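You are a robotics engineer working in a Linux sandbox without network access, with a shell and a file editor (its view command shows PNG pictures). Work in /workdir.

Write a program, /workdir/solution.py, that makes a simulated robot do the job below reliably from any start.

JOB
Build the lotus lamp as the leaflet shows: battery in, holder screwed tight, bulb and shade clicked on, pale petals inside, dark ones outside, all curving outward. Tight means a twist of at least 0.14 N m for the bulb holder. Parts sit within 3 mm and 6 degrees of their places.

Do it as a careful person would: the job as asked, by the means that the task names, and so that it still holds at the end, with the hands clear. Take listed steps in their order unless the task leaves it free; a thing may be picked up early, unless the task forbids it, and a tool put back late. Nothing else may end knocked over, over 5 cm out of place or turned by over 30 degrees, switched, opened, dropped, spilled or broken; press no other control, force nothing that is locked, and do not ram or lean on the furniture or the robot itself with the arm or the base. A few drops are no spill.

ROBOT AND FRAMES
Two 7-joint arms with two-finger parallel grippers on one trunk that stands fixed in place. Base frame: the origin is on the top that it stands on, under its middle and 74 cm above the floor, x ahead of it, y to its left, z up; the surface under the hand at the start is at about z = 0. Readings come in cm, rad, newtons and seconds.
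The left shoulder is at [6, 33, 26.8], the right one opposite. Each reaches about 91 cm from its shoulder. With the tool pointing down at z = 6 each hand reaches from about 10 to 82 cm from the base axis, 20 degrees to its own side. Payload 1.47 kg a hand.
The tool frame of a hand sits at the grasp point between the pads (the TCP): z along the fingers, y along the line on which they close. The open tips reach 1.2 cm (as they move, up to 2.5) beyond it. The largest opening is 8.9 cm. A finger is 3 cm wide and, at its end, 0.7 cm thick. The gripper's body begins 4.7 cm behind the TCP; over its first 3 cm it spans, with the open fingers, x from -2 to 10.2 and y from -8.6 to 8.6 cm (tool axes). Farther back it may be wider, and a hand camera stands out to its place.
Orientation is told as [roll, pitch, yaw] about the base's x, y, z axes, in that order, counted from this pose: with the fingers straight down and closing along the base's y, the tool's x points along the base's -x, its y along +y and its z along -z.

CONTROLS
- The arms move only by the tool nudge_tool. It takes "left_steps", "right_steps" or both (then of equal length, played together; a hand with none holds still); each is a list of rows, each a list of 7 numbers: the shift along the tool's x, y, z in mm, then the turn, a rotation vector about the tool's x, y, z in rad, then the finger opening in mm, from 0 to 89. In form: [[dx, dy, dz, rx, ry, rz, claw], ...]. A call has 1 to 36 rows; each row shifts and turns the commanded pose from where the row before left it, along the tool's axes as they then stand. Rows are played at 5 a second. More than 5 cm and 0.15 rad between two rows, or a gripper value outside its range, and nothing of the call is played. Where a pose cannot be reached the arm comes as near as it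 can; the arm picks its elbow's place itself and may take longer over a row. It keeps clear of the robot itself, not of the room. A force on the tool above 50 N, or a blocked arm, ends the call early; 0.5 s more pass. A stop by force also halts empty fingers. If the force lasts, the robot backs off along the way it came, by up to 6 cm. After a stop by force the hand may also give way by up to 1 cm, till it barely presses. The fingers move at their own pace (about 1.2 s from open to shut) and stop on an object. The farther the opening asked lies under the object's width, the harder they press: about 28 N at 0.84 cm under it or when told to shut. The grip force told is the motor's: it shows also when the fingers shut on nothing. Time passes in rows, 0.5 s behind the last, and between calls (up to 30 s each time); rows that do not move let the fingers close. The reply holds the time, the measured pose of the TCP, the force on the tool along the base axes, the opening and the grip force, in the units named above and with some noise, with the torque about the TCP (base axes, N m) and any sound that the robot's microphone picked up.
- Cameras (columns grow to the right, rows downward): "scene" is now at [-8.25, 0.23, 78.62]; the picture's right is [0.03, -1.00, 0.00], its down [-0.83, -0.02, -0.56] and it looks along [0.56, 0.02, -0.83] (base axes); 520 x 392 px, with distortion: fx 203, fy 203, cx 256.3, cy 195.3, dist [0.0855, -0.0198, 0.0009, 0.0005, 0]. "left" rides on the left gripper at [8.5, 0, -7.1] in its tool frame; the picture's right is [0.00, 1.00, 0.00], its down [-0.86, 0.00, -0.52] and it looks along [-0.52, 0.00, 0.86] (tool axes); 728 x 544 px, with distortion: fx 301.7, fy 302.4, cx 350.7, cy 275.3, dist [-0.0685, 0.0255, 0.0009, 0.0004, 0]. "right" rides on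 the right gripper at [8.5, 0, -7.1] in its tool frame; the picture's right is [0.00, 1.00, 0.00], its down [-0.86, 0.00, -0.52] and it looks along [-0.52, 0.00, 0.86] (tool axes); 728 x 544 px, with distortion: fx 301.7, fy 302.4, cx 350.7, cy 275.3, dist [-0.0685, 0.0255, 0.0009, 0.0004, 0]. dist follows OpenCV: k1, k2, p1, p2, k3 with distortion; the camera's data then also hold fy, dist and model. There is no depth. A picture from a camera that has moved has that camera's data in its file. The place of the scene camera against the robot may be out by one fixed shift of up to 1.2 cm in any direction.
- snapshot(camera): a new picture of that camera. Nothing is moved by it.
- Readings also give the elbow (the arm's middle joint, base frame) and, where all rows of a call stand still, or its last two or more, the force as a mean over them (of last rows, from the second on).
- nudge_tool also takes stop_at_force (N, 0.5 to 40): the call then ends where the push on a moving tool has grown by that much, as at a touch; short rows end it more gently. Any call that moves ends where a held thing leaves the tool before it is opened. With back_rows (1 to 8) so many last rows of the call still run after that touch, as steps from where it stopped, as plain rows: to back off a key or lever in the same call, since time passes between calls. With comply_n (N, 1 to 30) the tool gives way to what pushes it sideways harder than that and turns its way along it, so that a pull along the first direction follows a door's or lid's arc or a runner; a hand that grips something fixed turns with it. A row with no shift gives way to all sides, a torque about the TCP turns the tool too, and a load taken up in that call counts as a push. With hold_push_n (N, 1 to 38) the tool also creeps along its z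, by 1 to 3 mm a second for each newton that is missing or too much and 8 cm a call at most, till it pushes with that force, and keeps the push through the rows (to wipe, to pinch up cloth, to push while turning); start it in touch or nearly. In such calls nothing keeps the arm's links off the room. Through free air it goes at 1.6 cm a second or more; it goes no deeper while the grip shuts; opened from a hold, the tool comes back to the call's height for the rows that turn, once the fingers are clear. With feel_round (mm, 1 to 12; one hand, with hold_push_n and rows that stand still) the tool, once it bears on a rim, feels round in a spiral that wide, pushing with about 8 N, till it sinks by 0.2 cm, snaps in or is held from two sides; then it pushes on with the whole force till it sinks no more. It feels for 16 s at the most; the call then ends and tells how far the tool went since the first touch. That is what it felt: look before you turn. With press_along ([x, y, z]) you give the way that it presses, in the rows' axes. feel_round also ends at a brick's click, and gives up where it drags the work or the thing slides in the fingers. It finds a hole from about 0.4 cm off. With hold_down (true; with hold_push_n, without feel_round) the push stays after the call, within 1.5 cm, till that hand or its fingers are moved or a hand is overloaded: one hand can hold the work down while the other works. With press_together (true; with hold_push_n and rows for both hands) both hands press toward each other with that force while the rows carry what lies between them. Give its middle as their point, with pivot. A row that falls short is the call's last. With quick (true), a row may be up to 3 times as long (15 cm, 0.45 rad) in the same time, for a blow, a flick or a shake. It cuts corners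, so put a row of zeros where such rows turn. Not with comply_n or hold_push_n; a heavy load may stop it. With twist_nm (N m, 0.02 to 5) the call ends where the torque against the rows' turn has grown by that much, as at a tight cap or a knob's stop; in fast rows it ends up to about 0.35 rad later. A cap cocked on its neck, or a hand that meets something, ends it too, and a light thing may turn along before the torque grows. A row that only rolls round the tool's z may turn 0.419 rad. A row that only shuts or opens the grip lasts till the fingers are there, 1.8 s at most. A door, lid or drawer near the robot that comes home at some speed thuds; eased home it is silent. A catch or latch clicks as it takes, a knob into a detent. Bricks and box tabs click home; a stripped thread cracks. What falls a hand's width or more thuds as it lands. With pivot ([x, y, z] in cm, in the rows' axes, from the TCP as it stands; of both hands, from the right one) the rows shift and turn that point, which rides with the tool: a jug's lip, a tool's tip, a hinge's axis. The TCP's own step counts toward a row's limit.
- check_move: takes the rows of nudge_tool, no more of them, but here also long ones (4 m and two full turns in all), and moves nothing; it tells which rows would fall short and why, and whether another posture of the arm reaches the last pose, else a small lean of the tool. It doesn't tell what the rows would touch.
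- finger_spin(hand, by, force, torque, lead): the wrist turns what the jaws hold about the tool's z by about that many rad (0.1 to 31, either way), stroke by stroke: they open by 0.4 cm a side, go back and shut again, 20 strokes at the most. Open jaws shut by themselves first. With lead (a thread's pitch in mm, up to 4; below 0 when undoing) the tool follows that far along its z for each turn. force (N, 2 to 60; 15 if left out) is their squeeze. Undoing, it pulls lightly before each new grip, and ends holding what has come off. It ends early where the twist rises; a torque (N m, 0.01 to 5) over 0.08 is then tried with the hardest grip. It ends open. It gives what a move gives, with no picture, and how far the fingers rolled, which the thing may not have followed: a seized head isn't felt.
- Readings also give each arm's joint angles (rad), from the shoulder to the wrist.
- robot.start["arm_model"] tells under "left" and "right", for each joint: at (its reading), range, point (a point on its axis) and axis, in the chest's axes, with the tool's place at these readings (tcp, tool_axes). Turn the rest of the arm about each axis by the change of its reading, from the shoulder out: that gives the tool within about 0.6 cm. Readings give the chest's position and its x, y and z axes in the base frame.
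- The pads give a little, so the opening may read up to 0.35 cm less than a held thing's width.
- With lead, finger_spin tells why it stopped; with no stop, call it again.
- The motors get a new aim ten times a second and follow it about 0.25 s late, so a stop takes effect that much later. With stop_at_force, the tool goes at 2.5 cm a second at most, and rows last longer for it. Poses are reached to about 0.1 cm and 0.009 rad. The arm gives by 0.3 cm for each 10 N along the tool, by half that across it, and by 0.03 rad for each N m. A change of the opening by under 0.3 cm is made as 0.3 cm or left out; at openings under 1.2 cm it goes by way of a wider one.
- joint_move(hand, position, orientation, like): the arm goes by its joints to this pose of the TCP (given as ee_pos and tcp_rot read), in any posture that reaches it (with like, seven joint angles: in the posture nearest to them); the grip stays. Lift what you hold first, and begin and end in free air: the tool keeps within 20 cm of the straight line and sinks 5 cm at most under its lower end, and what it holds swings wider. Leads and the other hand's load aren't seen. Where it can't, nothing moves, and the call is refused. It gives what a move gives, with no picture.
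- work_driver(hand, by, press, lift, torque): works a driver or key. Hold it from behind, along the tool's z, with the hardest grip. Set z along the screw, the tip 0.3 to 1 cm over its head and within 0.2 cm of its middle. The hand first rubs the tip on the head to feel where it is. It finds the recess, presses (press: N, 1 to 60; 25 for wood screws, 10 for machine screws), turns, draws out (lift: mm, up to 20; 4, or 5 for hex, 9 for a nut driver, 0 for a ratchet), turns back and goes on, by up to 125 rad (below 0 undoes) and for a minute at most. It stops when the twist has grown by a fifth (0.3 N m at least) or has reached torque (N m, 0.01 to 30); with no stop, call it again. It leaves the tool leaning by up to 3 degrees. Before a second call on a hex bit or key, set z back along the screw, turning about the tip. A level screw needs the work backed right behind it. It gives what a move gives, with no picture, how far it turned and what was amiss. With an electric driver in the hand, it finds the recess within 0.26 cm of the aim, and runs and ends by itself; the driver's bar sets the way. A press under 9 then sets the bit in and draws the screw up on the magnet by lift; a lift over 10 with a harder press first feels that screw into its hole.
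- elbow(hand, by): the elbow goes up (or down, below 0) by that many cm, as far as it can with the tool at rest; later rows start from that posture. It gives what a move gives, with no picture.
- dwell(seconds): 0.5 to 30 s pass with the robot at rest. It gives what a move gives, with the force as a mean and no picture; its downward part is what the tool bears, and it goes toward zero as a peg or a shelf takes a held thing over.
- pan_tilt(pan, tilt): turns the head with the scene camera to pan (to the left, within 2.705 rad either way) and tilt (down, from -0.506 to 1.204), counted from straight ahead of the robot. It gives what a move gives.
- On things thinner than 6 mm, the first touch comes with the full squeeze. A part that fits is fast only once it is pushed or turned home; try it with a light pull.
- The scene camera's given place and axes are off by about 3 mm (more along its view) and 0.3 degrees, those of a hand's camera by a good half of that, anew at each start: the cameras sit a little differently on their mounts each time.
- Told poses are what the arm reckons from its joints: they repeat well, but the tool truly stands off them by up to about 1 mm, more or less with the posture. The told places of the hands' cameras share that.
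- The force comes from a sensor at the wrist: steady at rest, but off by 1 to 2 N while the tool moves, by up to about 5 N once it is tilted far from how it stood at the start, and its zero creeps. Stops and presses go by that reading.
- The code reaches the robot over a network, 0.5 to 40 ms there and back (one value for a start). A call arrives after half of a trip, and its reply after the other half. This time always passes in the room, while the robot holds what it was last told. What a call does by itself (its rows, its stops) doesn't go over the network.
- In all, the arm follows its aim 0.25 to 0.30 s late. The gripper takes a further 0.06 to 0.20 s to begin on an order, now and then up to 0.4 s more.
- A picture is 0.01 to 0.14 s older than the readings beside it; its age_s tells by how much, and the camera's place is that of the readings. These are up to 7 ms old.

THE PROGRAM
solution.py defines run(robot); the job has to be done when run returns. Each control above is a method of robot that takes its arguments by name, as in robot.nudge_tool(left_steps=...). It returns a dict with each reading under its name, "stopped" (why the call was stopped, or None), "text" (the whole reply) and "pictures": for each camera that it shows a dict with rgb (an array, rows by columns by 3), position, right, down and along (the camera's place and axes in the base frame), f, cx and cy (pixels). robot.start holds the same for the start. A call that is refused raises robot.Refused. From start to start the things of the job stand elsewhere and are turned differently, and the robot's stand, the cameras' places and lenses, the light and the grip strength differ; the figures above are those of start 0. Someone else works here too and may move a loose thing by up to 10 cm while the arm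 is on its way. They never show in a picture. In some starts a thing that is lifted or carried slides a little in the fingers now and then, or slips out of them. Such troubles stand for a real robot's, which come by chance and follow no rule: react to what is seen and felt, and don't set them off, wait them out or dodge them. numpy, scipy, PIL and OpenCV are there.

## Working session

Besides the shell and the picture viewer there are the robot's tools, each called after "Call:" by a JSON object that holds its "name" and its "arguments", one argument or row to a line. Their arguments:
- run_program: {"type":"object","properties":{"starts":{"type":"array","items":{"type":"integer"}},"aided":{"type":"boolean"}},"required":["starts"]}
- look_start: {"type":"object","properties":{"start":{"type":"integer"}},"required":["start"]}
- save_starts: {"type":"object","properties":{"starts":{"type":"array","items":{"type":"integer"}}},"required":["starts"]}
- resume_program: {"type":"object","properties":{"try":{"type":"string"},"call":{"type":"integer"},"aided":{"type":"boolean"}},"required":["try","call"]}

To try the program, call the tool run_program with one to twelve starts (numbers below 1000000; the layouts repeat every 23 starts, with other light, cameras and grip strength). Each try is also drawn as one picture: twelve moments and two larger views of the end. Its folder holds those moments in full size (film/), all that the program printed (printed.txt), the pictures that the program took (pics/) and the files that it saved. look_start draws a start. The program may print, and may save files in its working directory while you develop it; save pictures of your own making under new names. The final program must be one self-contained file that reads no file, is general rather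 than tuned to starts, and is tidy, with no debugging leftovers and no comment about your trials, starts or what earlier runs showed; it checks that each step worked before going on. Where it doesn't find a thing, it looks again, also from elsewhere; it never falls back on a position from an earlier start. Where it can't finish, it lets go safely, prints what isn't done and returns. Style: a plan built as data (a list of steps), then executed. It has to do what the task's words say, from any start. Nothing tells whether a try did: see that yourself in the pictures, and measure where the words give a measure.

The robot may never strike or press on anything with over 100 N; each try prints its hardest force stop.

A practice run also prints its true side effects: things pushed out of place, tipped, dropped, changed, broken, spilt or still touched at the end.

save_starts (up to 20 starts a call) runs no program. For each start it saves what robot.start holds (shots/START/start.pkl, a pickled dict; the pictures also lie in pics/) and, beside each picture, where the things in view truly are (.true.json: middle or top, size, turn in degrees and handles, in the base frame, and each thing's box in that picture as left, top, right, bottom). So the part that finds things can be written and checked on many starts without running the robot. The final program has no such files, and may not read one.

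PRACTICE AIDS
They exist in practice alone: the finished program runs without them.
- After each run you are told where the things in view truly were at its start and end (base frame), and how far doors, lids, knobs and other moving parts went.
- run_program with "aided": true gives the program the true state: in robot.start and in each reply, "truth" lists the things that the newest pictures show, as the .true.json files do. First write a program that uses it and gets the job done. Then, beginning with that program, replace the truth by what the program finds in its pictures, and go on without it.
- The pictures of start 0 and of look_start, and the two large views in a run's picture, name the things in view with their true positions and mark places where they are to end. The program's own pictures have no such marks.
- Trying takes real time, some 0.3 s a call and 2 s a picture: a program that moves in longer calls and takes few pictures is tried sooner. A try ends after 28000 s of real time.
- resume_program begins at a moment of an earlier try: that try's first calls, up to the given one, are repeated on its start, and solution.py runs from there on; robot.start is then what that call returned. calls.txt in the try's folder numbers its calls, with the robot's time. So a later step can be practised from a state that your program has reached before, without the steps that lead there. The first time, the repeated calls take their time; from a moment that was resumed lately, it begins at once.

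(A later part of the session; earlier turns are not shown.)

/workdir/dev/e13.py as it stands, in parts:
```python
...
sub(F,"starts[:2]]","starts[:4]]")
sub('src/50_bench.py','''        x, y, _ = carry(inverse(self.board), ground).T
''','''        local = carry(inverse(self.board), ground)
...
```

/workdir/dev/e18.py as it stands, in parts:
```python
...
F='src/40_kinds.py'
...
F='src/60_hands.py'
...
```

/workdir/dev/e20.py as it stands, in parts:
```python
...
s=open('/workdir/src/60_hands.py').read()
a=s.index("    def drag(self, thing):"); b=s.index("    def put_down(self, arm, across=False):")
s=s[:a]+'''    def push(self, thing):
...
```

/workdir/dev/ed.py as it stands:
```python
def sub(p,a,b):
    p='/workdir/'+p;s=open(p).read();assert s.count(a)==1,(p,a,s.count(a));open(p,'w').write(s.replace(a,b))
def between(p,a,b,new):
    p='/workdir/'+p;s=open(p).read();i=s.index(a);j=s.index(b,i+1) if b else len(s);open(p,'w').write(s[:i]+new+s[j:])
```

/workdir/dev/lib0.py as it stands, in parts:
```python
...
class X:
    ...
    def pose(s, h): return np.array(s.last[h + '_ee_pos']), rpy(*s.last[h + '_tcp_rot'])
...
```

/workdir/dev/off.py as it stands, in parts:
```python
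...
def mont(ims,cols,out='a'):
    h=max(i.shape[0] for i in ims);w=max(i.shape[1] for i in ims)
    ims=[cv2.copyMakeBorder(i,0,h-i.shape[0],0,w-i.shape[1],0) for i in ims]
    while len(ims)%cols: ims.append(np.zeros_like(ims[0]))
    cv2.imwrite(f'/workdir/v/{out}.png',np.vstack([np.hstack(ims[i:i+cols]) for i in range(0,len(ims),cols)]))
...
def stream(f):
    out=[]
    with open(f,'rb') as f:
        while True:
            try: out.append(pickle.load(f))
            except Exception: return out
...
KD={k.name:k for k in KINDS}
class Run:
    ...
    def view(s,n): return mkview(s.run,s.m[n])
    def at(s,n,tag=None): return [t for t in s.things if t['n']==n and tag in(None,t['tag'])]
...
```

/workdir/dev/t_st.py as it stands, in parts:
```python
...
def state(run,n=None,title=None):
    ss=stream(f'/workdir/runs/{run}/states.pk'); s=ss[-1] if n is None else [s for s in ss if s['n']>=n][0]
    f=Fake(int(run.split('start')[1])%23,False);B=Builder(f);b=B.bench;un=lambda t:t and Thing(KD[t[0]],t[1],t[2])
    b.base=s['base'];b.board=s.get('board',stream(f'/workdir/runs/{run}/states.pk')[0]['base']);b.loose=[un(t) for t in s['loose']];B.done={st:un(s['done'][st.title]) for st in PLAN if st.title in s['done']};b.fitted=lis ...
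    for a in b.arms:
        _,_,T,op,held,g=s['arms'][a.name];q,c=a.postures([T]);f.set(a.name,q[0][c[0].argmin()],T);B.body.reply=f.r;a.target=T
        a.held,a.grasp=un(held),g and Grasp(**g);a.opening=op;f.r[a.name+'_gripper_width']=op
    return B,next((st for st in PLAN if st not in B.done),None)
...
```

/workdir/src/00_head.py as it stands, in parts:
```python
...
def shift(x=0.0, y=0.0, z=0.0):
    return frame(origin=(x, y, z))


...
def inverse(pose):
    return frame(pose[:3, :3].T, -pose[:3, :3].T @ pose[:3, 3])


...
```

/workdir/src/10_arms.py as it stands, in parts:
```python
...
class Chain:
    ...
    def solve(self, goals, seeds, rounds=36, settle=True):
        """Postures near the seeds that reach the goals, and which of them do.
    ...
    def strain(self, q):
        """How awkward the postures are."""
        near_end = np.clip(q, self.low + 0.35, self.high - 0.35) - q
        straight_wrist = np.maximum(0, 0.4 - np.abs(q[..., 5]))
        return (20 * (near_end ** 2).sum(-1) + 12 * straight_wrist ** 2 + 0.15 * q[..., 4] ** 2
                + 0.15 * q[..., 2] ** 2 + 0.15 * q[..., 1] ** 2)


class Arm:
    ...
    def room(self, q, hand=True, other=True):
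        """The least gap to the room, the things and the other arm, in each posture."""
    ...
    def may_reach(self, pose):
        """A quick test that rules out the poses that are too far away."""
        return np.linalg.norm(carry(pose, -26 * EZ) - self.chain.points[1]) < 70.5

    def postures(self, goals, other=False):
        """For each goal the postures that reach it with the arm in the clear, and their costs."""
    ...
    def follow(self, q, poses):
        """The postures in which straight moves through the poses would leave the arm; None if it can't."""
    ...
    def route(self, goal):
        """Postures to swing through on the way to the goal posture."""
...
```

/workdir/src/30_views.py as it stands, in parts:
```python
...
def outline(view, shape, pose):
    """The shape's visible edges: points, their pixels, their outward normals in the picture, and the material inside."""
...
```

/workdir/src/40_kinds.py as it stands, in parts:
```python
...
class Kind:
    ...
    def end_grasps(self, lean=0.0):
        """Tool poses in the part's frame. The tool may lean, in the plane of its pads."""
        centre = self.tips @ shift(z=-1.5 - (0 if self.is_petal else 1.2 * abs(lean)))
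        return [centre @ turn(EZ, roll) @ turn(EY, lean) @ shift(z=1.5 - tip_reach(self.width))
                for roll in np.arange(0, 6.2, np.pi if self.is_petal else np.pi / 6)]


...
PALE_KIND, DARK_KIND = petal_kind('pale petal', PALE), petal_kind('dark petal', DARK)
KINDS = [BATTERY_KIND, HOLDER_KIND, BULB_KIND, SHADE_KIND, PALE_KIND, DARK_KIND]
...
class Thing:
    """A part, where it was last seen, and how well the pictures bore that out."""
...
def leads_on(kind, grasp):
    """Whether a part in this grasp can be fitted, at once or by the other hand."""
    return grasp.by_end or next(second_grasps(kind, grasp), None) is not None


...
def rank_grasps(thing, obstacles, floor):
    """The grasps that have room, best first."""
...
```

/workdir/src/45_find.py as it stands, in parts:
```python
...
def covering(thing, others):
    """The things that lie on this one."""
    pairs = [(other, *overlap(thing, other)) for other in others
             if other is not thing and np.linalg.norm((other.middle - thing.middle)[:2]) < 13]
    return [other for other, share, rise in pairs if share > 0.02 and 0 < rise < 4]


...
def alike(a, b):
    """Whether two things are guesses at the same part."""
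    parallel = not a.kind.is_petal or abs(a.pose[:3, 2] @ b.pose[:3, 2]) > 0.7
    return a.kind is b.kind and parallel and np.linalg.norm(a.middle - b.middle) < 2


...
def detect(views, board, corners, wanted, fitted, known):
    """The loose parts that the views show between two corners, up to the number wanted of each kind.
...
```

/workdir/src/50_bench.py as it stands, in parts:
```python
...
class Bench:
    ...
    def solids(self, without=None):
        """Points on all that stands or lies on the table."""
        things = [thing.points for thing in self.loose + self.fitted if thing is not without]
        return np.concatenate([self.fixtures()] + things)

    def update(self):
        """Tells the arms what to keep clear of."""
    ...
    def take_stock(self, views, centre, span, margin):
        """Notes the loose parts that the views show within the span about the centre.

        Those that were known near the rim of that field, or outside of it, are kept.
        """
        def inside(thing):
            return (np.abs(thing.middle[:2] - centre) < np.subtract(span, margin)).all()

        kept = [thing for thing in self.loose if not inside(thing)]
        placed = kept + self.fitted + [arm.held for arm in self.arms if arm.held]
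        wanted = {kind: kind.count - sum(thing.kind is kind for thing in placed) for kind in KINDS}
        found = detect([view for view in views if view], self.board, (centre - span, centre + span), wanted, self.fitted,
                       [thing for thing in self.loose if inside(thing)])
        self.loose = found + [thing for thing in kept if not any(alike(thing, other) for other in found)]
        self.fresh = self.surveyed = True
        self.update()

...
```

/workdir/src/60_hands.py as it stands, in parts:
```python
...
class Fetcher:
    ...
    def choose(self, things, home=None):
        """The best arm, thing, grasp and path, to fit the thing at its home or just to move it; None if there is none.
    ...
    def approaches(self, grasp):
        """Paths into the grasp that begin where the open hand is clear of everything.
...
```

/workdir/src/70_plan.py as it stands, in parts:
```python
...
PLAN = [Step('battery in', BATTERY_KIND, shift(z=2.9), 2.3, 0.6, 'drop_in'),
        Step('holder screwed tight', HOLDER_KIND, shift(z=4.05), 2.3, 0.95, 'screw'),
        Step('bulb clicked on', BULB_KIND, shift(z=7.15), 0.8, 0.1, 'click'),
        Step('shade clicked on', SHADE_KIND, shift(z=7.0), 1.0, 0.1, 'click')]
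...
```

```bash
cd /workdir/dev; cat t_st.py; grep -A26 "RES target dark petal \[32.37" ../runs/039_start119/log.txt | cut -c1-170
```

```text
"""load a logged state into the fake robot"""
src=open('/workdir/dev/t_plan.py').read().split("V='v'")[0]; exec(src); V=True; G=[]
def state(run,n=None,title=None):
    ss=stream(f'/workdir/runs/{run}/states.pk'); s=ss[-1] if n is None else [s for s in ss if s['n']>=n][0]
    f=Fake(int(run.split('start')[1])%23,False);B=Builder(f);b=B.bench;un=lambda t:t and Thing(KD[t[0]],t[1],t[2])
    b.base=s['base'];b.board=s.get('board',stream(f'/workdir/runs/{run}/states.pk')[0]['base']);b.loose=[un(t) for t in s['loose']];B.done={st:un(s['done'][st.title]) for st in PLAN if st.title in s['done']};b.fitted=list(B.done.values());b.surveyed=b.fresh=True;b.update()
    for a in b.arms:
        _,_,T,op,held,g=s['arms'][a.name];q,c=a.postures([T]);f.set(a.name,q[0][c[0].argmin()],T);B.body.reply=f.r;a.target=T
        a.held,a.grasp=un(held),g and Grasp(**g);a.opening=op;f.r[a.name+'_gripper_width']=op
    return B,next((st for st in PLAN if st not in B.done),None)
def diagnose(B,st):
    b=B.bench
    for t in b.loose:
        if t.kind is st.kind:
            gp=list(grasp_poses(t,b.floor));gs=rank_grasps(t,b.solids(t),b.floor)
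            print(t.kind.name,t.middle,'axis',t.pose[:3,2],'low',t.points[:,2].min().round(2),'poses',len(gp),'ranked',len(gs),'second',sum(g.by_end or next(second_grasps(t.kind,g),None) is not None for g in gs),'covers',len(covering(t,b.loose)))
            if gs: print('   merits',np.round([g.merit for g in gs[:5]],2),'reach',[np.isfinite(a.postures([g.pose for g in gs[:60]])[1].min(1)).sum() for a in b.arms])
RES target dark petal [32.37 44.47  1.02] -9 err[-0.03 -0.03 -0.08] dtilt-1 dyaw-1
RES drag dark petal [32.37 44.47  1.02] n109
#110 t199.8 nudge R [39.99, -37.97, 27.96] [-0.003, 0.004, 2.801] F[0.0, 0.7, -0.5] w8.83 g0.1 T0.0  
#111 t200.9 joint L [37.09, 39.42, 34.22] [0.007, 0.021, -1.73] F[0.4, -0.1, 0.5] w8.88 g0.1 q[ 0.8 -0.8 -0.7  2.2 -0.5  1.6  1.7]  
#112 t202.3 joint L [32.46, 39.44, 12.5] [-0.005, -0.002, -1.567] F[0.2, 0.0, 0.6] w8.88 g0.1 q[ 0.5 -0.7 -0.8  2.8 -0.6  1.   1.8]  
#113 t204.8 nudge L [32.32, 39.52, 12.49] [0.0, -0.003, -1.567] F[0.4, -0.1, 0.3] w3.0 g0.1 T0.0  
#114 t205.7 nudge L [32.31, 39.52, 7.52] [-0.003, -0.004, -1.567] F[0.3, 0.1, 0.5] w3.0 g0.1 T0.0  
#115 t208.8 nudge L [32.34, 39.51, 3.52] [-0.001, -0.002, -1.567] F[0.2, 0.2, 0.5] w3.0 g0.1 T-0.01 {'stop_at_force': 3} 
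RES   feel short0.00 F[0.2 0.2 0.5]
#116 t213.4 nudge L [32.38, 45.27, 3.5] [0.0, -0.004, -1.567] F[0.4, 0.0, 0.3] w3.0 g0.1 T-0.01 {'stop_at_force': 6} 
RES   feel short0.00 F[0.4 0.  0.3]
#117 t214.1 nudge L [32.4, 44.74, 3.5] [0.0, -0.002, -1.567] F[0.5, 0.0, 0.4] w3.0 g0.1 T-0.01  
#118 t215.8 nudge L [32.35, 44.8, 12.47] [0.002, -0.002, -1.567] F[0.4, 0.0, 0.2] w3.0 g0.0 T-0.01  
#119 t217.5 joint L [30.64, 34.21, 20.34] [-0.038, 0.625, -1.585] F[0.4, 0.0, 1.0] w3.0 g0.0 q[ 0.5 -0.6 -0.   2.7 -0.6  1.4  2.2]  
#120 t219.0 nudge L [30.61, 34.19, 20.29] [-0.04, 0.625, -1.585] F[0.2, 0.3, 0.9] w8.88 g0.0 T0.02  
#121 snap left cpu73
#122 t220.9 nudge L [35.22, 35.57, 21.68] [-0.365, 0.388, -2.473] F[0.1, 0.3, 0.8] w8.88 g0.1 T-0.01  
#123 snap left cpu73
#124 t222.7 nudge L [39.18, 46.0, 21.28] [-0.215, 0.403, -1.644] F[0.3, 0.0, 0.9] w8.88 g0.1 T0.01  
#125 snap left cpu73
#126 t224.4 nudge L [34.63, 47.65, 21.09] [0.021, 0.414, -0.775] F[0.6, -0.1, 0.7] w8.88 g0.0 T0.02  
#127 snap left cpu74
RES stock [32.37 49.47] [1, 1, 1, 1, 8, 7] cpu74 mem245
RES dragged True
RES after [-5.77 -9.44  0.3 ] 1.9289911230248384 err[ -5.99 -10.87   0.62] dtilt4 dyaw91
RES target dark petal [26.61 35.03  1.32] 1.9289911230248384 err[ -5.99 -10.87   0.62] dtilt4 dyaw91
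RES drag dark petal [26.61 35.03  1.32] n127
```

```bash
cd /workdir; cat src/45_find.py
```

```text
# ---------------------------------------------------------------------------- finding parts

CHANNELS = NAMES + ['vein', 'bright']


class Volume:
    """For each small cell of a block of space, how much it looks like each material in the views."""

    CELL = 0.34

    def __init__(self, views, board, low, high):
        self.board = board
        self.low, self.size = np.r_[low, 0], np.r_[np.ceil(np.subtract(high, low) / self.CELL), 23].astype(int)
        total = np.zeros((*self.size, len(CHANNELS) + 1), np.float32)
        for view in views:
            maps = self.maps(view)
            first, last = (np.clip((view.place[:2] + span - low) / self.CELL, 0, self.size[:2]).astype(int)
                           for span in (-27, 27))
            if (last > first).all():
                cells = np.stack(np.mgrid[first[0]:last[0], first[1]:last[1], :1], -1)[:, :, 0] * self.CELL + self.low
                weight = np.float32(np.linalg.norm(cells - view.place, axis=-1, keepdims=True) / 30) ** -4
                for k in range(self.size[2]):
                    pixels = view.project(cells + k * self.CELL * EZ)
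                    values = np.concatenate([sample(part, pixels) for part in maps], -1)
                    total[first[0]:last[0], first[1]:last[1], k] += weight * values
        self.cells = np.zeros((*self.size, len(CHANNELS)), np.uint8)
        for k in range(self.size[2]):
            self.cells[:, :, k] = 255 * total[:, :, k, :-1] / np.maximum(total[:, :, k, -1:], 60)

    @staticmethod
    def maps(view):
        """The view's likeness to each channel, and where it is free, in stacks of at most four."""
        colours = view.colours()
        purple = cv2.GaussianBlur(colours[..., 0], (0, 0), 0.8)
        size = int(1.4 * view.lens[0, 0] / max(view.place[2], 12)) | 1
        filled = cv2.morphologyEx(purple, cv2.MORPH_CLOSE, cv2.getStructuringElement(cv2.MORPH_ELLIPSE, (size, size)))
        vein = np.clip(2.5 * (filled - purple) / np.maximum(filled, 0.3) - 0.15, 0, 1) * (filled > 0.35) * (purple > -0.05)
        light = cv2.GaussianBlur(colours[..., 2], (0, 0), 1.5)
        light -= cv2.morphologyEx(light, cv2.MORPH_OPEN, np.ones((4 * size + 1,) * 2))
        bright = likeness(colours, 'steel') * np.clip(6 * light - 0.3, 0, 1)
        layers = [likeness(colours, name) for name in NAMES] + [vein, bright, np.ones_like(vein)]
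        layers = [np.uint8(255 * layer * view.free) for layer in layers]
        return [np.dstack(layers[i:i + 4]) for i in range(0, len(layers), 4)]

    def score(self, pattern, axes, origins):
        """How well the pattern fits, for turns and places that broadcast against each other."""
        offsets = (axes @ pattern.points.T).swapaxes(-1, -2)
        index = np.float32((origins - self.low) / self.CELL + 0.5)[..., None, :] + np.float32(offsets / self.CELL)
        index = np.clip(index.astype(np.int32), 0, self.size - 1)
        return self.cells[index[..., 0], index[..., 1], index[..., 2], pattern.channels] @ pattern.weights / 255


class Pattern:
    """What a kind of part looks like in a volume when it rests in a certain way.

    Each group is a channel, a weight and points in the part's frame.
    """

    def __init__(self, kind, axes, centre, groups, tilts):
        self.kind, self.rest, self.tilts = kind, frame(axes) @ shift(*-centre), tilts
        self.points = carry(self.rest, np.concatenate([points for *_, points in groups]))
        self.channels = np.concatenate([[CHANNELS.index(name)] * len(points) for name, _, points in groups])
        self.weights = np.float32(np.concatenate([[weight / len(points)] * len(points) for _, weight, points in groups]))
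        self.height = -carry(self.rest, kind.shape.points)[:, 2].min()
        self.yaws = np.arange(0, 6.28, 0.175) if any(tilts) else np.zeros(1)

    def seeds(self, volume, count, heights):
        """The best distinct poses on a coarse grid, at these heights, or else on the board or the table."""
        key = ndimage.maximum_filter(volume.cells[..., self.channels[0]].max(2), 5 - 4 * self.kind.is_petal)
        spots = 2 * volume.CELL * np.argwhere(key[::2, ::2, None] > 90) + volume.low
        spots = spots[~in_leaflet(carry(inverse(volume.board), spots), 0.6)]
        if not len(spots):
            return []
        heights = heights or [floor_height(carry(inverse(volume.board), spots)).clip(0)[:, None]]
        origins = np.concatenate([spots + (self.height + z) * EZ for z in heights])
        turns = spin(self.yaws[:, None] * EZ)
        scores = np.array([volume.score(self, axes, origins) for axes in turns])
        poses = []
        while len(poses) < count and scores.max() > 0.3:
            i, j = np.unravel_index(scores.argmax(), scores.shape)
            poses.append(frame(turns[i], origins[j]))
            near = np.linalg.norm((origins - origins[j])[:, :2], axis=1) < 2.2
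            scores[np.ix_(np.cos(self.yaws - self.yaws[i]) > 0.8, near)] = 0
        return poses

    def climb(self, volume, pose, chance, rise):
        """Improves a seed by drawing poses about it and moving toward the best of them."""
        spread = np.array([0.35, 0.35, rise, *self.tilts, 0.09 * any(self.tilts)])
        mean, sigma = np.zeros(6), spread
        for _ in range(9):
            draws = mean + sigma * chance.standard_normal((160, 6))
            scores = volume.score(self, pose[:3, :3] @ spin(draws[:, 3:]), pose[:3, 3] + draws[:, :3])
            best = np.argsort(-scores)[:20]
            mean, sigma = draws[best].mean(0), 0.45 * sigma + 0.6 * draws[best].std(0)
        pose = frame(pose[:3, :3] @ spin(mean[3:]), pose[:3, 3] + mean[:3])
        return Thing(self.kind, pose @ self.rest, float(scores[best].mean()))


def petal_patterns(kind):
    shape = kind.shape

    def blade(shares, across, beyond=0.0):
        widths = shape.half_width * np.interp(shares, shape.STATIONS, shape.WIDTHS)
        return [shape.section(share)[:3, 3] + x * (width + beyond) * EX for share, width in zip(shares, widths) for x in across]

    sides = blade(np.linspace(0.06, 0.9, 11), (-0.8, 0.8)) + blade(np.linspace(0.15, 0.75, 5), (-0.5, 0.5))
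    groups = [(shape.material, 0.7, sides + blade([0.96], [0])),
              (shape.material, -0.45, blade(np.linspace(0.06, 1, 11), (-1, 1), 0.4) + blade([1.06], [0])),
              ('vein', 0.5, blade(np.linspace(0.4, 0.8, 9), [0])), ('vein', -0.3, sides[22:]),
              ('tab', 0.4, lattice((-0.5, 0.5, 2), (0, 0, 1), (0.3, 2.1, 4))),
              ('tab', -0.25, np.r_[lattice((-1.25, 1.25, 2), (0, 0, 1), (0.2, 1.8, 3)), [(0, 0, -0.5)]])]
    chord = shape.section(1)[:3, 3]
    return [Pattern(kind, spin(np.pi / 2 * EY) @ aim(chord, side * EY)[:3, :3].T, shape.section(0.45)[:3, 3], groups, (0.2, 0.1))
            for side in (-1, 1)]


def round_patterns(kind, key):
    """Patterns of a round part that lies, stands or stands on its head; key is its most telling material."""
    shape, patterns = kind.shape, []
    for tilt in (np.pi / 2,) if shape is BULB else (np.pi / 2, 0, np.pi):
        axes = spin(tilt * EY)
        up = shape.normals @ axes[2]
        rim = (np.abs(up) < 0.25) & (np.linalg.norm(shape.normals, axis=1) > 0.5)
        groups = []
        for name in [key] + [name for name in NAMES if name != key]:
            faces, weight = (shape.materials == NAMES.index(name)) & (up > -0.05), 0.8 if name == key else 0.4
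            if (up[faces] > 0.05).any() or name == key:
                channel = 'bright' if name == 'white' else name
                groups.append((channel, weight, shape.centres[faces] - 0.1 * shape.normals[faces]))
                groups.append((channel, -0.7 * weight, (shape.centres + 0.7 * shape.normals)[rim]))
        patterns.append(Pattern(kind, axes, shape.middle, groups, (0, 0.06 * np.sin(tilt).round())))
    return patterns


PATTERNS = (petal_patterns(PALE_KIND) + petal_patterns(DARK_KIND) + round_patterns(BATTERY_KIND, 'blue')
            + round_patterns(HOLDER_KIND, 'black') + round_patterns(BULB_KIND, 'flame') + round_patterns(SHADE_KIND, 'white'))


def best_views(views, thing, count=4):
    """The nearest views that show the thing."""
    points = thing.points[::5]
    shown = [np.mean(sample(view.free, view.project(points))) for view in views]
    order = np.argsort([np.linalg.norm(view.place - thing.middle) / (share + 1e-3) for view, share in zip(views, shown)])
    return [views[i] for i in order if shown[i] > 0.3][:count]


def filled(thing, views):
    """The share of the thing that the views show, and how much of that has its materials' colours."""
    fits, area = [np.zeros(5)], 1
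    for view in views:
        image = paint(view, thing.kind.shape, thing.pose)[0][::2, ::2]
        rows, columns = np.nonzero(image * view.free[::2, ::2])
        fits.append(likeness(view.colours(2.0 * np.c_[columns, rows]), image[rows, columns] - 1))
        area += np.count_nonzero(image)
    fits = np.concatenate(fits)
    return len(fits) / area, float(fits.mean())


def settle(thing, views, reaches=(7, 5, 3, 2, 2), play=(1.5, 0.4)):
    """The thing, moved onto its outline in the views."""
    place, tilt, roll = play[0], play[1], play[1]
    if not thing.kind.is_petal:
        tilt, roll = 0.02 if abs(thing.pose[2, 2]) > 0.98 else tilt, 0.01
    return Thing(thing.kind, *refine(thing.kind.shape, thing.pose, views, reaches, (place, place, place, tilt, tilt, roll)))


def fit_in_hand(thing, views, play):
    """The thing, moved onto its outline in views that are placed in the tool frame.

    Round parts stay midway between the pads, and all but the bulging bulb stay parallel to them.
    """
    shape, pose, (place, tilt) = thing.kind.shape, thing.pose, play
    play = (place, place, place, tilt, tilt, tilt)
    if not thing.kind.is_petal:
        rocks = shape is BULB
        along = pose[:3, 2] * (1, rocks, 1)
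        pose = aim(along, np.cross(EY, along), thing.middle * (1, 0, 1)) @ shift(*-shape.middle)
        play = (place, 0.02, place, tilt if rocks else 0.005, tilt, 0.005)
    fits = [Thing(thing.kind, *refine(shape, pose, views, (12, 8, 5, 3, 2, 2) if place > 0.2 else (4, 3, 2), play))]
    pads, across = shift(z=1.6), pose[:3, 0] * np.sign(pose[1, 0])
    if thing.kind.is_petal and 0.7 < across[1] < 0.99:
        squared = pads @ frame(spin(np.cross(across, EY))) @ inverse(pads) @ pose
        fits.append(Thing(thing.kind, *refine(shape, squared, views, (12, 8, 5, 3, 2, 2), play)))
    best = foremost(fits, 0.03)
    if best.support < 0.5 and place > 0.2:
        slips = [pads @ turn(EY, angle) @ inverse(pads) for angle in (-0.5, -0.3, -0.15, 0.15, 0.3, 0.5)]
        slips += [shift(x, 0, z) for x, z in ((0.9, 0), (-0.9, 0), (0, 0.9), (0, -0.9))]
        slid = [Thing(thing.kind, *refine(shape, slip @ pose, views, (14, 8, 5, 3, 2, 2), play)) for slip in slips]
        best = foremost([best] + slid, 0.1)
    return best


def overlap(a, b):
    """The share of a that lies under or over b, and by how much b is higher there."""
    ours, theirs = a.points, b.points
    gap, nearest = cKDTree(theirs[:, :2]).query(ours[:, :2], distance_upper_bound=0.4)
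    near = np.isfinite(gap)
    return near.mean(), np.mean(theirs[nearest[near], 2] - ours[near, 2]) if near.any() else 0.0


def covering(thing, others):
    """The things that lie on this one."""
    pairs = [(other, *overlap(thing, other)) for other in others
             if other is not thing and np.linalg.norm((other.middle - thing.middle)[:2]) < 13]
    return [other for other, share, rise in pairs if share > 0.02 and 0 < rise < 4]


def standing_petals(views, board):
    """The petals that stand in the stands."""
    found = []
    for stand, kind, angle in itertools.product(STANDS, (PALE_KIND, DARK_KIND), (0, np.pi)):
        thing = Thing(kind, board @ stand @ turn(EZ, angle) @ shift(z=-1.95))
        near = best_views(views, thing, 5)
        if len(near) > 1 and filled(thing, near)[1] > 0.62:
            fit = settle(thing, near, (5, 3, 2, 2), (0.2, 0.06))
            if fit.support > 0.42 and filled(fit, near)[1] > 0.7:
                found.append(fit)
    return found


def in_leaflet(points, margin):
    """Which of the points, in the board's frame, are behind the leaflet's face or within the margin before it."""
    x, y, z = points.T
    return (x + 15.2 + 0.577 * z < margin) & (np.abs(y) < 20 + margin)


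def plausible(thing, board):
    """Whether the thing rests above the table and the board, and before the leaflet."""
    points = carry(inverse(board), thing.points)
    floor = floor_height(points)
    sunk = (points[:, 2] < np.minimum(floor, 0) - 0.7).any() or np.mean(points[:, 2] < floor - 0.6) > 0.06
    return not sunk and not in_leaflet(points, -0.8).any()


def alike(a, b):
    """Whether two things are guesses at the same part."""
    parallel = not a.kind.is_petal or abs(a.pose[:3, 2] @ b.pose[:3, 2]) > 0.7
    return a.kind is b.kind and parallel and np.linalg.norm(a.middle - b.middle) < 2


def turned_over(thing):
    """The pose that the thing is easily mistaken for: a petal on its other face, a round part end for end."""
    shape = thing.kind.shape
    centre, axis = (shape.skin.mean(0), shape.section(1)[:3, 3] - 0.8 * EZ) if thing.kind.is_petal else (shape.middle, EX)
    return Thing(thing.kind, thing.pose @ shift(*centre) @ turn(unit(axis), np.pi) @ shift(*-centre), thing.support)


def print_upright(view, pose):
    """How clearly the "3.7 V" on a battery in this pose reads upright; below zero if it stands on its head."""
    angle, z = np.meshgrid(np.radians(np.arange(0, 480, 2)), np.linspace(2.5, 0.9, 30))
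    outward = np.stack([np.cos(angle), np.sin(angle), 0 * angle], -1)
    band = carry(pose, 1.52 * outward + z[..., None] * EZ)
    shown = np.sum(unit(view.place - band) * (outward @ pose[:3, :3].T), -1) > 0.3
    shown &= view.sees(band.reshape(-1, 3)).reshape(shown.shape)
    red = np.log(sample(view.rgb, view.project(band))[..., 0] + np.float32(15))
    ink = shown * np.clip(2 * (red - cv2.morphologyEx(red, cv2.MORPH_OPEN, np.ones((7, 7)))) - 0.2, 0, 1)
    ink = np.maximum(ink - np.median(ink, 0), 0)
    strokes = [[(2, 2), (6, 1), (10, 3), (9, 7), (5, 8), (10, 10), (10, 13), (6, 15), (2, 14)], [(15, 14), (15, 15)],
               [(20, 1), (30, 1), (24, 15)], [(36, 1), (42, 15), (48, 1)]]
    text = cv2.polylines(np.zeros((17, 51), np.float32), [np.int32(stroke) for stroke in strokes], False, 1, 2)
    up, down = (cv2.matchTemplate(ink, turned_text, cv2.TM_CCORR).max() for turned_text in (text, text[::-1, ::-1].copy()))
    return (up - down) / text.sum()


def strongest(things):
    return max(things, key=lambda thing: thing.support)


def foremost(fits, margin):
    """The first of the fits, unless another is better by the margin."""
    return strongest(fits) if strongest(fits).support > fits[0].support + margin else fits[0]


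def credit(thing, board):
    """How far a fit is to be believed; a round part most likely lies or stands level on the board or the table."""
    points = carry(inverse(board), thing.points)
    level = not 0.17 < abs(thing.pose[2, 2]) < 0.985 and abs((points[:, 2] - floor_height(points)).min()) < 0.35
    return thing.support + 0.07 * (level and not thing.kind.is_petal) if plausible(thing, board) else 0.0


def jog(fit, views, board):
    """The best fit of a round part that is found by laying this one every way, then by pushing and tilting it."""
    def best_of(poses):
        fits = [settle(Thing(fit.kind, pose), views, (12, 8, 5, 3, 2, 2)) for pose in poses]
        return max(fits, key=lambda thing: credit(thing, board))

    centre, ground = shift(*fit.kind.shape.middle), floor_height(carry(inverse(board), [fit.middle])).clip(0)[0]
    leans = [shift()] + [turn(heading(angle), 0.33) for angle in np.arange(4) * np.pi / 2]
    rests = [shift(*fit.middle[:2], ground + pattern.height) @ way @ pattern.rest for pattern in PATTERNS if pattern.kind is fit.kind
             for way in ([turn(EZ, yaw) for yaw in pattern.yaws[::4]] if any(pattern.tilts) else leans)]
    pushes = [shift(z=z) @ turn(EX, angle) for z in (-1.8, -0.9, 0, 0.9, 1.8) for angle in (0, np.pi)] + leans[1:]
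    fit = best_of([fit.pose] + rests)
    for _ in range(2):
        fit = best_of([fit.pose @ centre @ push @ inverse(centre) for push in pushes])
    return fit


def confirm(guesses, views, board):
    """The best fit from these guesses at one part; None if the views don't bear it out."""
    near, kind = best_views(views, guesses[0]), guesses[0].kind
    fits = [settle(guess, near) for guess in guesses if len(near) > 1 and np.all(np.greater(filled(guess, near), (0.25, 0.4)))]
    if not fits:
        return None
    if kind.is_petal:
        fits.append(settle(turned_over(strongest(fits)), near, (12, 8, 5, 3, 2, 2)))
    else:
        fits = [jog(fit, near, board) for fit in sorted(fits, key=lambda thing: -thing.support)[:2]]
    fit = settle(max(fits, key=lambda thing: credit(thing, board)), near, (5, 3, 2))
    good = credit(fit, board) > (0.42 if kind.is_petal else 0.3) and filled(fit, near)[1] > (0.58 if kind.is_petal else 0.5)
    return (turned_over(fit) if kind is BATTERY_KIND and fit.pose[2, 2] < -0.85 else fit) if good else None


def guess(kind, volume, least):
    """Poses in which the volume looks like a part of this kind, best first."""
    chance = np.random.default_rng(0)
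    searches = [(12, (0.2, 0.9, 1.7, 2.6))] if kind.is_petal else [(5, ()), (3, (1.7, 2.6, 3.5))]
    guesses = [pattern.climb(volume, seed, chance, 0.5 if heights else 0.03) for pattern in PATTERNS if pattern.kind is kind
               for count, heights in searches for seed in pattern.seeds(volume, count, heights)]
    return sorted((thing for thing in guesses if thing.support > least), key=lambda thing: -thing.support)


def detect(views, board, corners, wanted, fitted, known):
    """The loose parts that the views show between two corners, up to the number wanted of each kind.

    The known parts are tried as guesses too. Parts that others cover are found, or at least suspected, in a second round.
    """
    views = [view.behind([thing for thing in fitted if thing.kind.shape not in (BATTERY, HOLDER)]) for view in views]
    found = standing_petals(views, board)
    views = [view.behind(found) for view in views]
    for least in (0.9, 0.3):
        kinds = [kind for kind in KINDS[::-1] if sum(thing.kind is kind for thing in found) < wanted[kind]]
        volume = kinds and Volume(views, board, *corners)
        for kind in kinds:
            guesses = guess(kind, volume, least if kind.is_petal else 0.3) + [thing for thing in known if thing.kind is kind]
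            guesses, fits = [thing for thing in guesses if plausible(thing, board)], []
            suspects = [thing for thing in guesses if least < 0.5 < thing.support and covering(thing, found)][:1]
            while guesses:
                rivals = [thing for thing in guesses if alike(thing, guesses[0])]
                guesses = [thing for thing in guesses if thing not in rivals]
                fit = confirm([thing for i, thing in enumerate(rivals) if i < (3 if kind.is_petal else 7) or thing in known], views, board)
                if fit and kind.is_petal:
                    views = [view.behind([fit]) for view in views]
                fits += [fit] if fit else []
            found += fits if kind.is_petal else sorted(fits, key=lambda thing: -credit(thing, board))[:1] or suspects
    return found
```

```bash
cd /workdir/dev; cat > t_32.py <<'E'
from off import *
R=Run(sys.argv[1]);n=int(sys.argv[2]);st=R.at(n,'stock')[0];prev=[t for t in R.things if t['tag']=='stock' and t['n']<n][-1]
vs=[R.view(k) for k in st['views']];loose=[Thing(KD[a],T,s) for a,T,s in st['loose']];old=[Thing(KD[a],T,s) for a,T,s in prev['loose']]
for t in loose:
    if np.abs(t.middle[:2]-st['centre']).max()<22: print(t.kind.name,t.middle,round(t.support,2))
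ims=[]
for v in vs:
    im=v.rgb[...,::-1].copy();im[v.free==0]//=2
    for t in loose:
        for u in outline(v,t.kind.shape,t.pose)[1]: cv2.circle(im,(int(u[0]),int(u[1])),1,(0,255,0),-1)
    ims.append(im)
mont(ims,2)
E
python3 t_32.py 039_start119 127
```

```text
dark petal [41.88 37.85  7.11] 0.66
dark petal [26.61 35.03  1.32] 0.82
dark petal [46.45 42.33  1.74] 0.77
```

View /workdir/v/a.png

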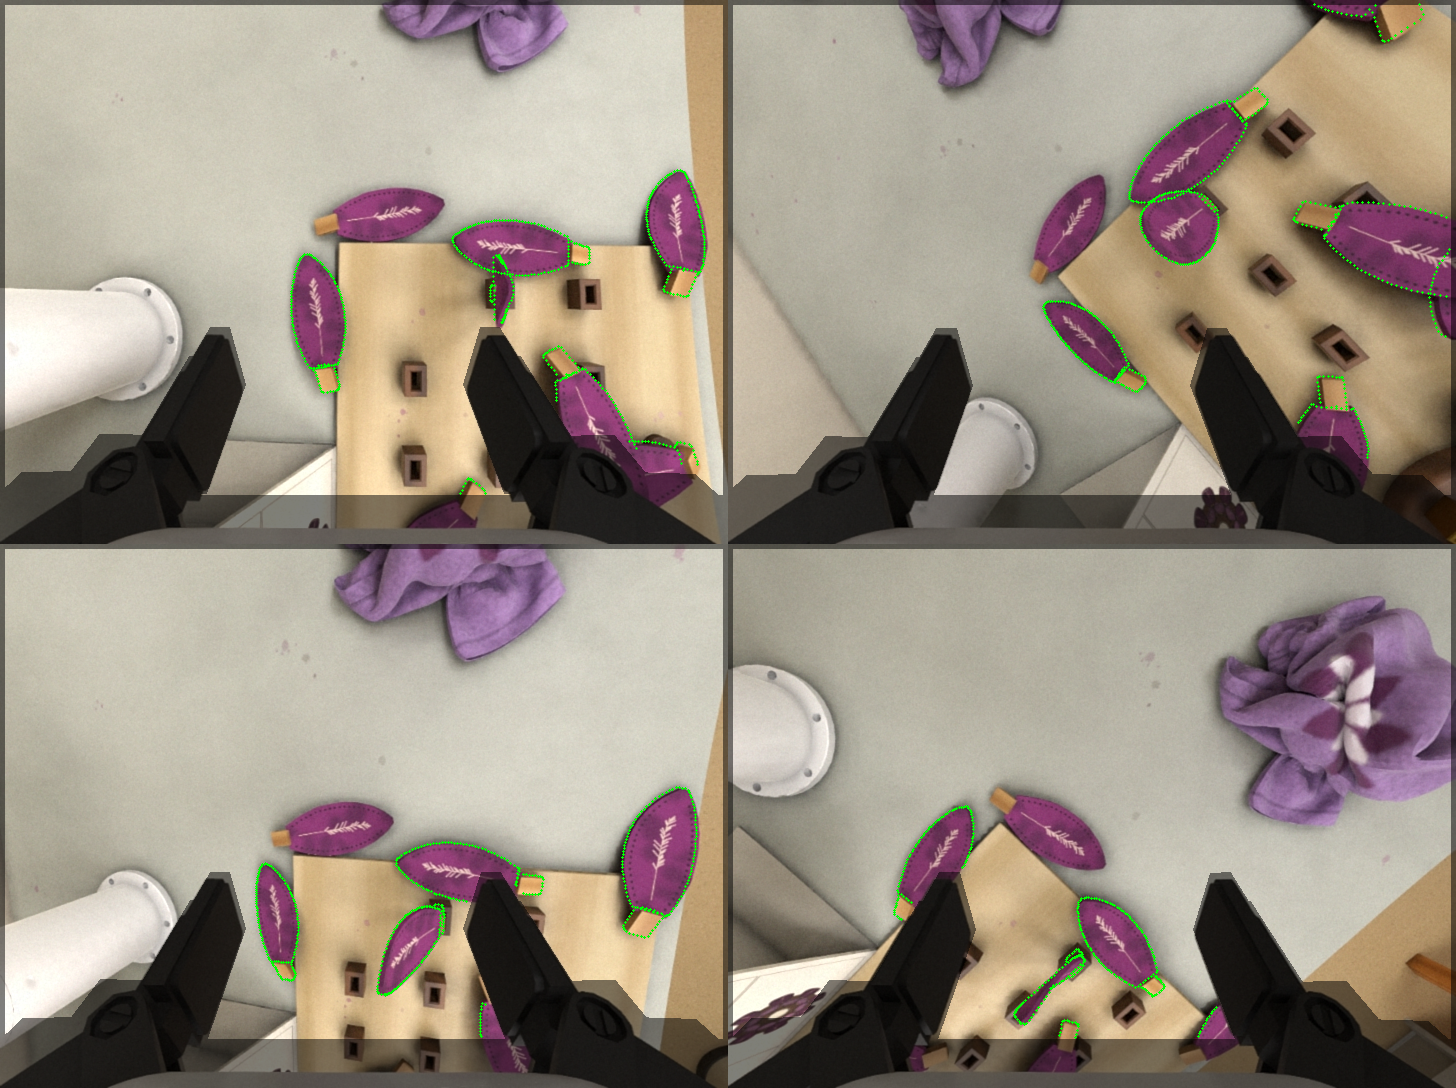

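```bash
cd /workdir/dev; cat > e21.py <<'E'
from ed import *
sub('src/45_find.py','''def detect(views, board, corners, wanted, fitted, known):
    """The loose parts that the views show between two corners, up to the number wanted of each kind.
''','''def detect(views, board, corners, lacking, fitted, known):
    """The loose parts that the views show between two corners; lacking tells which kinds are short, given those found.
''')
sub('src/45_find.py','''        kinds = [kind for kind in KINDS[::-1] if sum(thing.kind is kind for thing in found) < wanted[kind]]
''','''        kinds = [kind for kind in KINDS[::-1] if kind in lacking(found) or kind.is_petal and least > 0.5]
''')
sub('src/50_bench.py','''        kept = [thing for thing in self.loose if not inside(thing)]
        placed = kept + self.fitted + [arm.held for arm in self.arms if arm.held]
        wanted = {kind: kind.count - sum(thing.kind is kind for thing in placed) for kind in KINDS}
        found = detect([view for view in views if view], self.board, (centre - span, centre + span), wanted, self.fitted,
                       [thing for thing in self.loose if inside(thing)])
        self.loose = found + [thing for thing in kept if not any(alike(thing, other) for other in found)]
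''','''        def merged(found):
            return found + [thing for thing in self.loose if not inside(thing) and not any(alike(thing, other) for other in found)]

        def lacking(found):
            there = merged(found) + self.fitted + [arm.held for arm in self.arms if arm.held]
            return [kind for kind in KINDS if sum(thing.kind is kind for thing in there) < kind.count]

        self.loose = merged(detect([view for view in views if view], self.board, (centre - span, centre + span), lacking,
                                   self.fitted, [thing for thing in self.loose if inside(thing)]))
''')
E
python3 e21.py; cat > t_33.py <<'E'
exec(open('/workdir/dev/t_st.py').read())
def at(run,k,c):
    B,st=state(run);sts=[t for t in stream(f'/workdir/runs/{run}/things.pk') if t['tag']=='stock']
    B.bench.loose=[Thing(KD[a],T,s) for a,T,s in sts[k]['loose']];B.bench.update()
    t=min(B.bench.loose,key=lambda t:np.linalg.norm(t.middle[:2]-c));b=B.bench
    gs=rank_grasps(t,b.solids(t),b.floor);print(run,k,t.middle,t.pose[:3,3],len(gs),'covers',len(covering(t,b.loose)))
    for g in gs[:14]: print('  ',round(g.merit,2),round(g.width,1),inverse(g.hold)[:3,3],'along',g.pose[:3,2],leads_on(t.kind,g),[a.postures([g.pose])[1].min().round(1) for a in b.arms])
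    return B,t
if __name__=='__main__':
  for k in (1,2): at('039_start124',k,(34,49))
  at('039_start125',0,(27,-25));at('039_start116',0,(27,-25))
E
python3 t_33.py | sed 's/np.float64//g'
```

```text
039_start124 1 [35.39 48.97  0.6 ] [41.97 49.68  0.25] 4 covers 0
   1.46 1.6 [-0.   -2.33  0.79] along [ 0.01 -0.05 -1.  ] True [(0.2), (inf)]
   1.26 1.6 [-0.   -2.33  0.79] along [ 0.01 -0.05 -1.  ] True [(0.2), (inf)]
   0.77 1.6 [-0.   -2.5   0.35] along [ 0.01 -0.05 -1.  ] True [(0.2), (inf)]
   0.57 1.6 [-0.   -2.5   0.35] along [ 0.01 -0.05 -1.  ] True [(0.2), (inf)]
039_start124 2 [32.57 48.88  0.66] [39.18 49.3   0.35] 24 covers 0
   1.85 1.7 [-0.17 -1.97  1.13] along [ 0.  0. -1.] True [(0.1), (inf)]
   1.7 1.7 [-0.18 -2.13  0.69] along [ 0.  0. -1.] True [(0.1), (inf)]
   1.65 1.7 [-0.17 -1.97  1.13] along [ 0.  0. -1.] True [(0.1), (inf)]
   1.52 1.6 [-0.   -2.31  0.76] along [ 0.01 -0.09 -1.  ] True [(0.2), (inf)]
   1.5 1.7 [-0.18 -2.13  0.69] along [ 0.  0. -1.] True [(0.1), (inf)]
   1.32 1.6 [-0.   -2.31  0.76] along [ 0.01 -0.09 -1.  ] True [(0.2), (inf)]
   1.28 2.0 [-0.39 -2.1   0.73] along [ 0.  0. -1.] True [(0.1), (inf)]
   1.13 1.7 [-0.19 -2.29  0.25] along [ 0.  0. -1.] True [(0.1), (inf)]
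   1.08 2.0 [-0.39 -2.1   0.73] along [ 0.  0. -1.] True [(0.1), (inf)]
   0.94 1.7 [-0.2  -2.14  1.55] along [ 0.29  0.02 -0.96] True [(0.9), (inf)]
   0.93 1.7 [-0.19 -2.29  0.25] along [ 0.  0. -1.] True [(0.1), (inf)]
   0.88 1.8 [-0.44 -2.25  0.3 ] along [ 0.  0. -1.] True [(0.1), (inf)]
   0.86 1.9 [ 0.08 -2.29  0.33] along [ 0.  0. -1.] True [(0.2), (inf)]
   0.84 1.6 [-0.   -2.48  0.32] along [ 0.01 -0.09 -1.  ] True [(0.2), (inf)]
039_start125 0 [ 27.43 -25.26   0.7 ] [ 27.44 -31.05   1.37] 20 covers 0
   1.77 1.6 [ 0.    1.89 -0.23] along [ 0.33  0.01 -0.95] True [(inf), (5.9)]
   1.68 1.7 [-0.18  1.89 -0.23] along [ 0.25  0.01 -0.97] True [(inf), (2.2)]
   1.67 1.6 [ 0.    1.74 -0.68] along [ 0.33  0.01 -0.95] True [(inf), (5.6)]
   1.57 1.6 [ 0.    1.89 -0.23] along [ 0.33  0.01 -0.95] True [(inf), (inf)]
   1.54 1.7 [-0.18  1.74 -0.68] along [ 0.25  0.01 -0.97] True [(inf), (2.2)]
   1.48 1.7 [-0.18  1.89 -0.23] along [ 0.25  0.01 -0.97] True [(inf), (2.5)]
   1.47 1.6 [ 0.    1.74 -0.68] along [ 0.33  0.01 -0.95] True [(inf), (5.8)]
   1.35 1.6 [ 0.    1.59 -1.13] along [ 0.33  0.01 -0.95] True [(inf), (5.4)]
   1.34 1.7 [-0.18  1.74 -0.68] along [ 0.25  0.01 -0.97] True [(inf), (2.4)]
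   1.24 1.7 [-0.17  1.6  -1.13] along [ 0.25  0.01 -0.97] True [(inf), (2.2)]
   1.15 1.6 [ 0.    1.59 -1.13] along [ 0.33  0.01 -0.95] True [(inf), (5.5)]
   1.04 1.7 [-0.17  1.6  -1.13] along [ 0.25  0.01 -0.97] True [(0.8), (2.4)]
   1.01 1.6 [ 0.    2.24 -0.15] along [ 0.32 -0.28 -0.9 ] True [(inf), (inf)]
   0.97 1.6 [ 0.    2.07 -0.64] along [ 0.32 -0.28 -0.9 ] True [(inf), (inf)]
039_start116 0 [ 27.01 -25.28   1.01] [ 28.07 -19.63   1.99] 3 covers 0
   0.54 1.6 [-0.    2.09  0.86] along [ 0.43  0.47 -0.77] False [(inf), (4.9)]
   0.17 1.9 [0.78 1.86 0.29] along [ 0.    0.3  -0.96] True [(0.1), (2.9)]
   -0.03 1.9 [0.78 1.86 0.29] along [ 0.    0.3  -0.96] True [(0.2), (2.9)]
```

```bash
cd /workdir/dev; cat > t_34.py <<'E'
exec(open('/workdir/dev/t_33.py').read().split("if __name__")[0])
def why(B,t,k=6):
    b=B.bench;F=B.fetcher
    home=Thing(t.kind,b.base@PLAN[4 if t.kind is PALE_KIND else 12].seat)
    print('choose',F.choose([t],home) is not None,F.choose([t]) is not None)
    for arm in b.arms:
      ends = [home.pose @ place @ end for place in (shift(), shift(0, 3, 6.5)) for end in home.kind.end_grasps()]
      print(arm.name,'fitting',arm.postures(ends)[1].min(1))
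      for g in rank_grasps(t,b.solids(t),b.floor)[:k]:
        if not np.isfinite(arm.postures([g.pose])[1].min()): continue
        for path in F.approaches(g):
            (q,),(c,)=arm.postures([path[0]],other=True);out=[]
            for i in np.argsort(c)[:min(5,np.isfinite(c).sum())]:
                p=arm.follow(q[i],path[1:]);out.append(None if p is None else (arm.room(p,False,False).min().round(1),arm.route(q[i]) is not None))
            print('  ',arm.name,round(g.merit,2),path[0][:3,3],q[c.argmin()],out, arm.postures([g.pose])[0][0][arm.postures([g.pose])[1].argmin()])
if __name__=='__main__':
  why(*at('039_start124',1,(34,49)),2)
  why(*at('039_start125',0,(27,-25)))
E
python3 t_34.py | sed 's/np.float64//g' | grep -v along; grep -A12 "RES target dark petal \[35.39" ../runs/039_start124/log.txt | cut -c1-170
```

```text
039_start124 1 [35.39 48.97  0.6 ] [41.97 49.68  0.25] 4 covers 0
choose False True
left fitting [0.04 0.04 0.04 0.04]
   left 1.46 [41.99 50.42 13.69] [ 1.2  -1.34 -1.32  2.31 -1.19  1.57 -2.63] [((7.5), True), ((7.4), True), ((7.4), True), ((7.6), True), ((4.4), True)] [ 0.5   0.31 -0.91  2.47  0.57  0.57  2.37]
   left 1.26 [41.99 50.42 13.69] [ 0.45 -0.14 -0.92  2.42 -0.09  0.83 -0.29] [((4.5), True), ((4.7), True), ((4.7), True), ((4.7), True), ((4.7), True)] [ 0.5   0.31 -0.91  2.47  0.57  0.57 -0.77]
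right fitting [0.1 0.1 inf inf]
039_start125 0 [ 27.43 -25.26   0.7 ] [ 27.44 -31.05   1.37] 20 covers 0
choose False False
left fitting [0.03 0.03 0.03 0.03]
right fitting [0.04 0.04 0.05 0.05]
   right 1.77 [ 23.23 -30.84  13.53] [ 0.1  -1.92 -0.03  3.06 -0.04  1.55 -1.49] [] [ 0.14 -0.25  0.35  2.99  2.57 -0.11  2.59]
   right 1.77 [ 27.01 -30.84  14.13] [ 0.56 -0.99 -0.5   2.97 -0.43  1.15 -1.15] [] [ 0.14 -0.25  0.35  2.99  2.57 -0.11  2.59]
   right 1.68 [ 24.27 -30.8   13.85] [ 0.96 -0.73 -0.4   2.87  2.58 -0.82  2.52] [((1.1), False)] [ 0.53 -0.18 -0.13  2.9   2.58 -0.21  2.47]
   right 1.68 [ 28.09 -30.8   14.14] [ 0.65 -0.85 -0.58  2.88 -0.42  1.16 -1.15] [None, None, None, None, None] [ 0.53 -0.18 -0.13  2.9   2.58 -0.21  2.47]
   right 1.67 [ 23.25 -31.31  13.53] [ 0.1  -1.92 -0.08  3.06 -0.1   1.55 -1.49] [] [ 0.16 -0.26  0.3   2.99  2.55 -0.11  2.57]
   right 1.67 [ 27.03 -31.31  14.13] [ 0.56 -1.   -0.52  2.97 -0.46  1.17 -1.16] [] [ 0.16 -0.26  0.3   2.99  2.55 -0.11  2.57]
   right 1.54 [ 24.28 -31.27  13.85] [ 0.8  -1.92 -0.76  3.06 -0.93  1.73 -0.82] [] [ 0.55 -0.18 -0.17  2.91  2.57 -0.21  2.45]
   right 1.54 [ 28.1  -31.27  14.14] [ 0.65 -0.86 -0.6   2.87 -0.44  1.17 -1.15] [None, None, None, None, None] [ 0.55 -0.18 -0.17  2.91  2.57 -0.21  2.45]
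   right 1.48 [ 24.27 -30.8   13.85] [ 0.84 -1.92 -0.76  3.06 -0.94  1.74  2.36] [] [ 0.72 -0.2  -0.24  2.94  2.38 -0.22 -0.41]
   right 1.48 [ 28.09 -30.8   14.14] [ 0.65 -0.85 -0.58  2.87 -0.42  1.16  1.99] [None, None, None, None, None] [ 0.72 -0.2  -0.24  2.94  2.38 -0.22 -0.41]
RES target dark petal [35.39 48.97  0.6 ] 1.4568554187350613 err[ 0.09  0.17 -0.1 ] dtilt0 dyaw0
RES drag dark petal [35.39 48.97  0.6 ] n69
#70 t120.3 joint L [41.89, 48.89, 11.62] [0.0, -0.002, 3.138] F[0.0, -0.1, 0.1] w8.88 g0.1 q[ 0.5 -0.1 -0.9  2.5 -0.2  0.7 -0.3]  
#71 t121.9 nudge L [41.88, 48.91, 11.59] [0.0, 0.0, 3.142] F[0.0, -0.1, 0.2] w2.96 g0.0 T0.01  
#72 t122.9 nudge L [41.78, 48.99, 6.59] [0.002, -0.002, 3.142] F[0.2, 0.1, 0.3] w2.96 g0.0 T0.01  
#73 t126.1 nudge L [41.86, 48.98, 2.57] [0.0, 0.0, 3.14] F[0.0, 0.0, 0.4] w2.96 g0.1 T0.02 {'stop_at_force': 3} 
RES   feel short0.00 F[0.  0.  0.4]
#74 t128.9 nudge L [38.57, 48.85, 2.57] [0.0, 0.0, 3.14] F[0.3, 0.3, -0.1] w2.96 g0.1 T0.01 {'stop_at_force': 6} 
RES   feel short0.00 F[ 0.3  0.3 -0.1]
#75 t129.7 nudge L [39.09, 48.91, 2.56] [0.0, 0.0, 3.14] F[-0.3, 0.0, 0.3] w2.96 g0.1 T0.01  
#76 t131.5 nudge L [39.03, 48.93, 11.64] [0.0, 0.002, 3.14] F[0.2, 0.1, 0.4] w2.96 g0.1 T0.01  
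#77 t134.7 joint L [34.79, 43.4, 22.79] [0.202, 0.154, 0.85] F[0.4, 0.3, -0.3] w2.96 g0.1 q[ 0.4 -0.4 -0.6  2.4 -0.3  1.4 -2.3]  
#78 t136.5 nudge L [34.79, 43.42, 22.78] [0.202, 0.155, 0.852] F[0.2, 0.3, -0.4] w8.88 g0.1 T0.0  
```

```bash
cd /workdir/dev; cat > t_35.py <<'E'
exec(open('/workdir/dev/t_34.py').read().split("if __name__")[0])
rng=np.random.default_rng(0)
for a in (('039_start125',0,(27,-25)),('039_start116',0,(27,-25)),('039_start117',0,(28,-28))):
    B,t=at(*a);b=B.bench
    for arm in b.arms:
      print(arm.name,arm.chain.low,arm.chain.high)
      for g in rank_grasps(t,b.solids(t),b.floor)[:4]:
        seeds=rng.uniform(arm.chain.low,arm.chain.high,(200,7));q,ok=arm.chain.solve(np.tile(g.pose,(200,1,1)),seeds,60)
        if ok.any():
            q=q[ok];r=arm.room(q,False,False);s=arm.chain.strain(q);i=np.argmin(s+9*(r<1));print('  ',arm.may_reach(g.pose),ok.sum(),q[i],r[i].round(1),s[i].round(1))
        else: print('   none',arm.may_reach(g.pose))
E
python3 t_35.py | sed 's/np.float64//g' | grep -v along
```

```text
Traceback (most recent call last):
  File "/workdir/dev/t_35.py", line 1, in <module>
    exec(open('/workdir/dev/t_34.py').read().split("if __name__")[0])
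    ~~~~^^^^^^^^^^^^^^^^^^^^^^^^^^^^^^^^^^^^^^^^^^^^^^^^^^^^^^^^^^^^^
  File "<string>", line 1
    exec(open('/workdir/dev/t_33.py').read().split("
                                                   ^
SyntaxError: unterminated string literal (detected at line 1)
```

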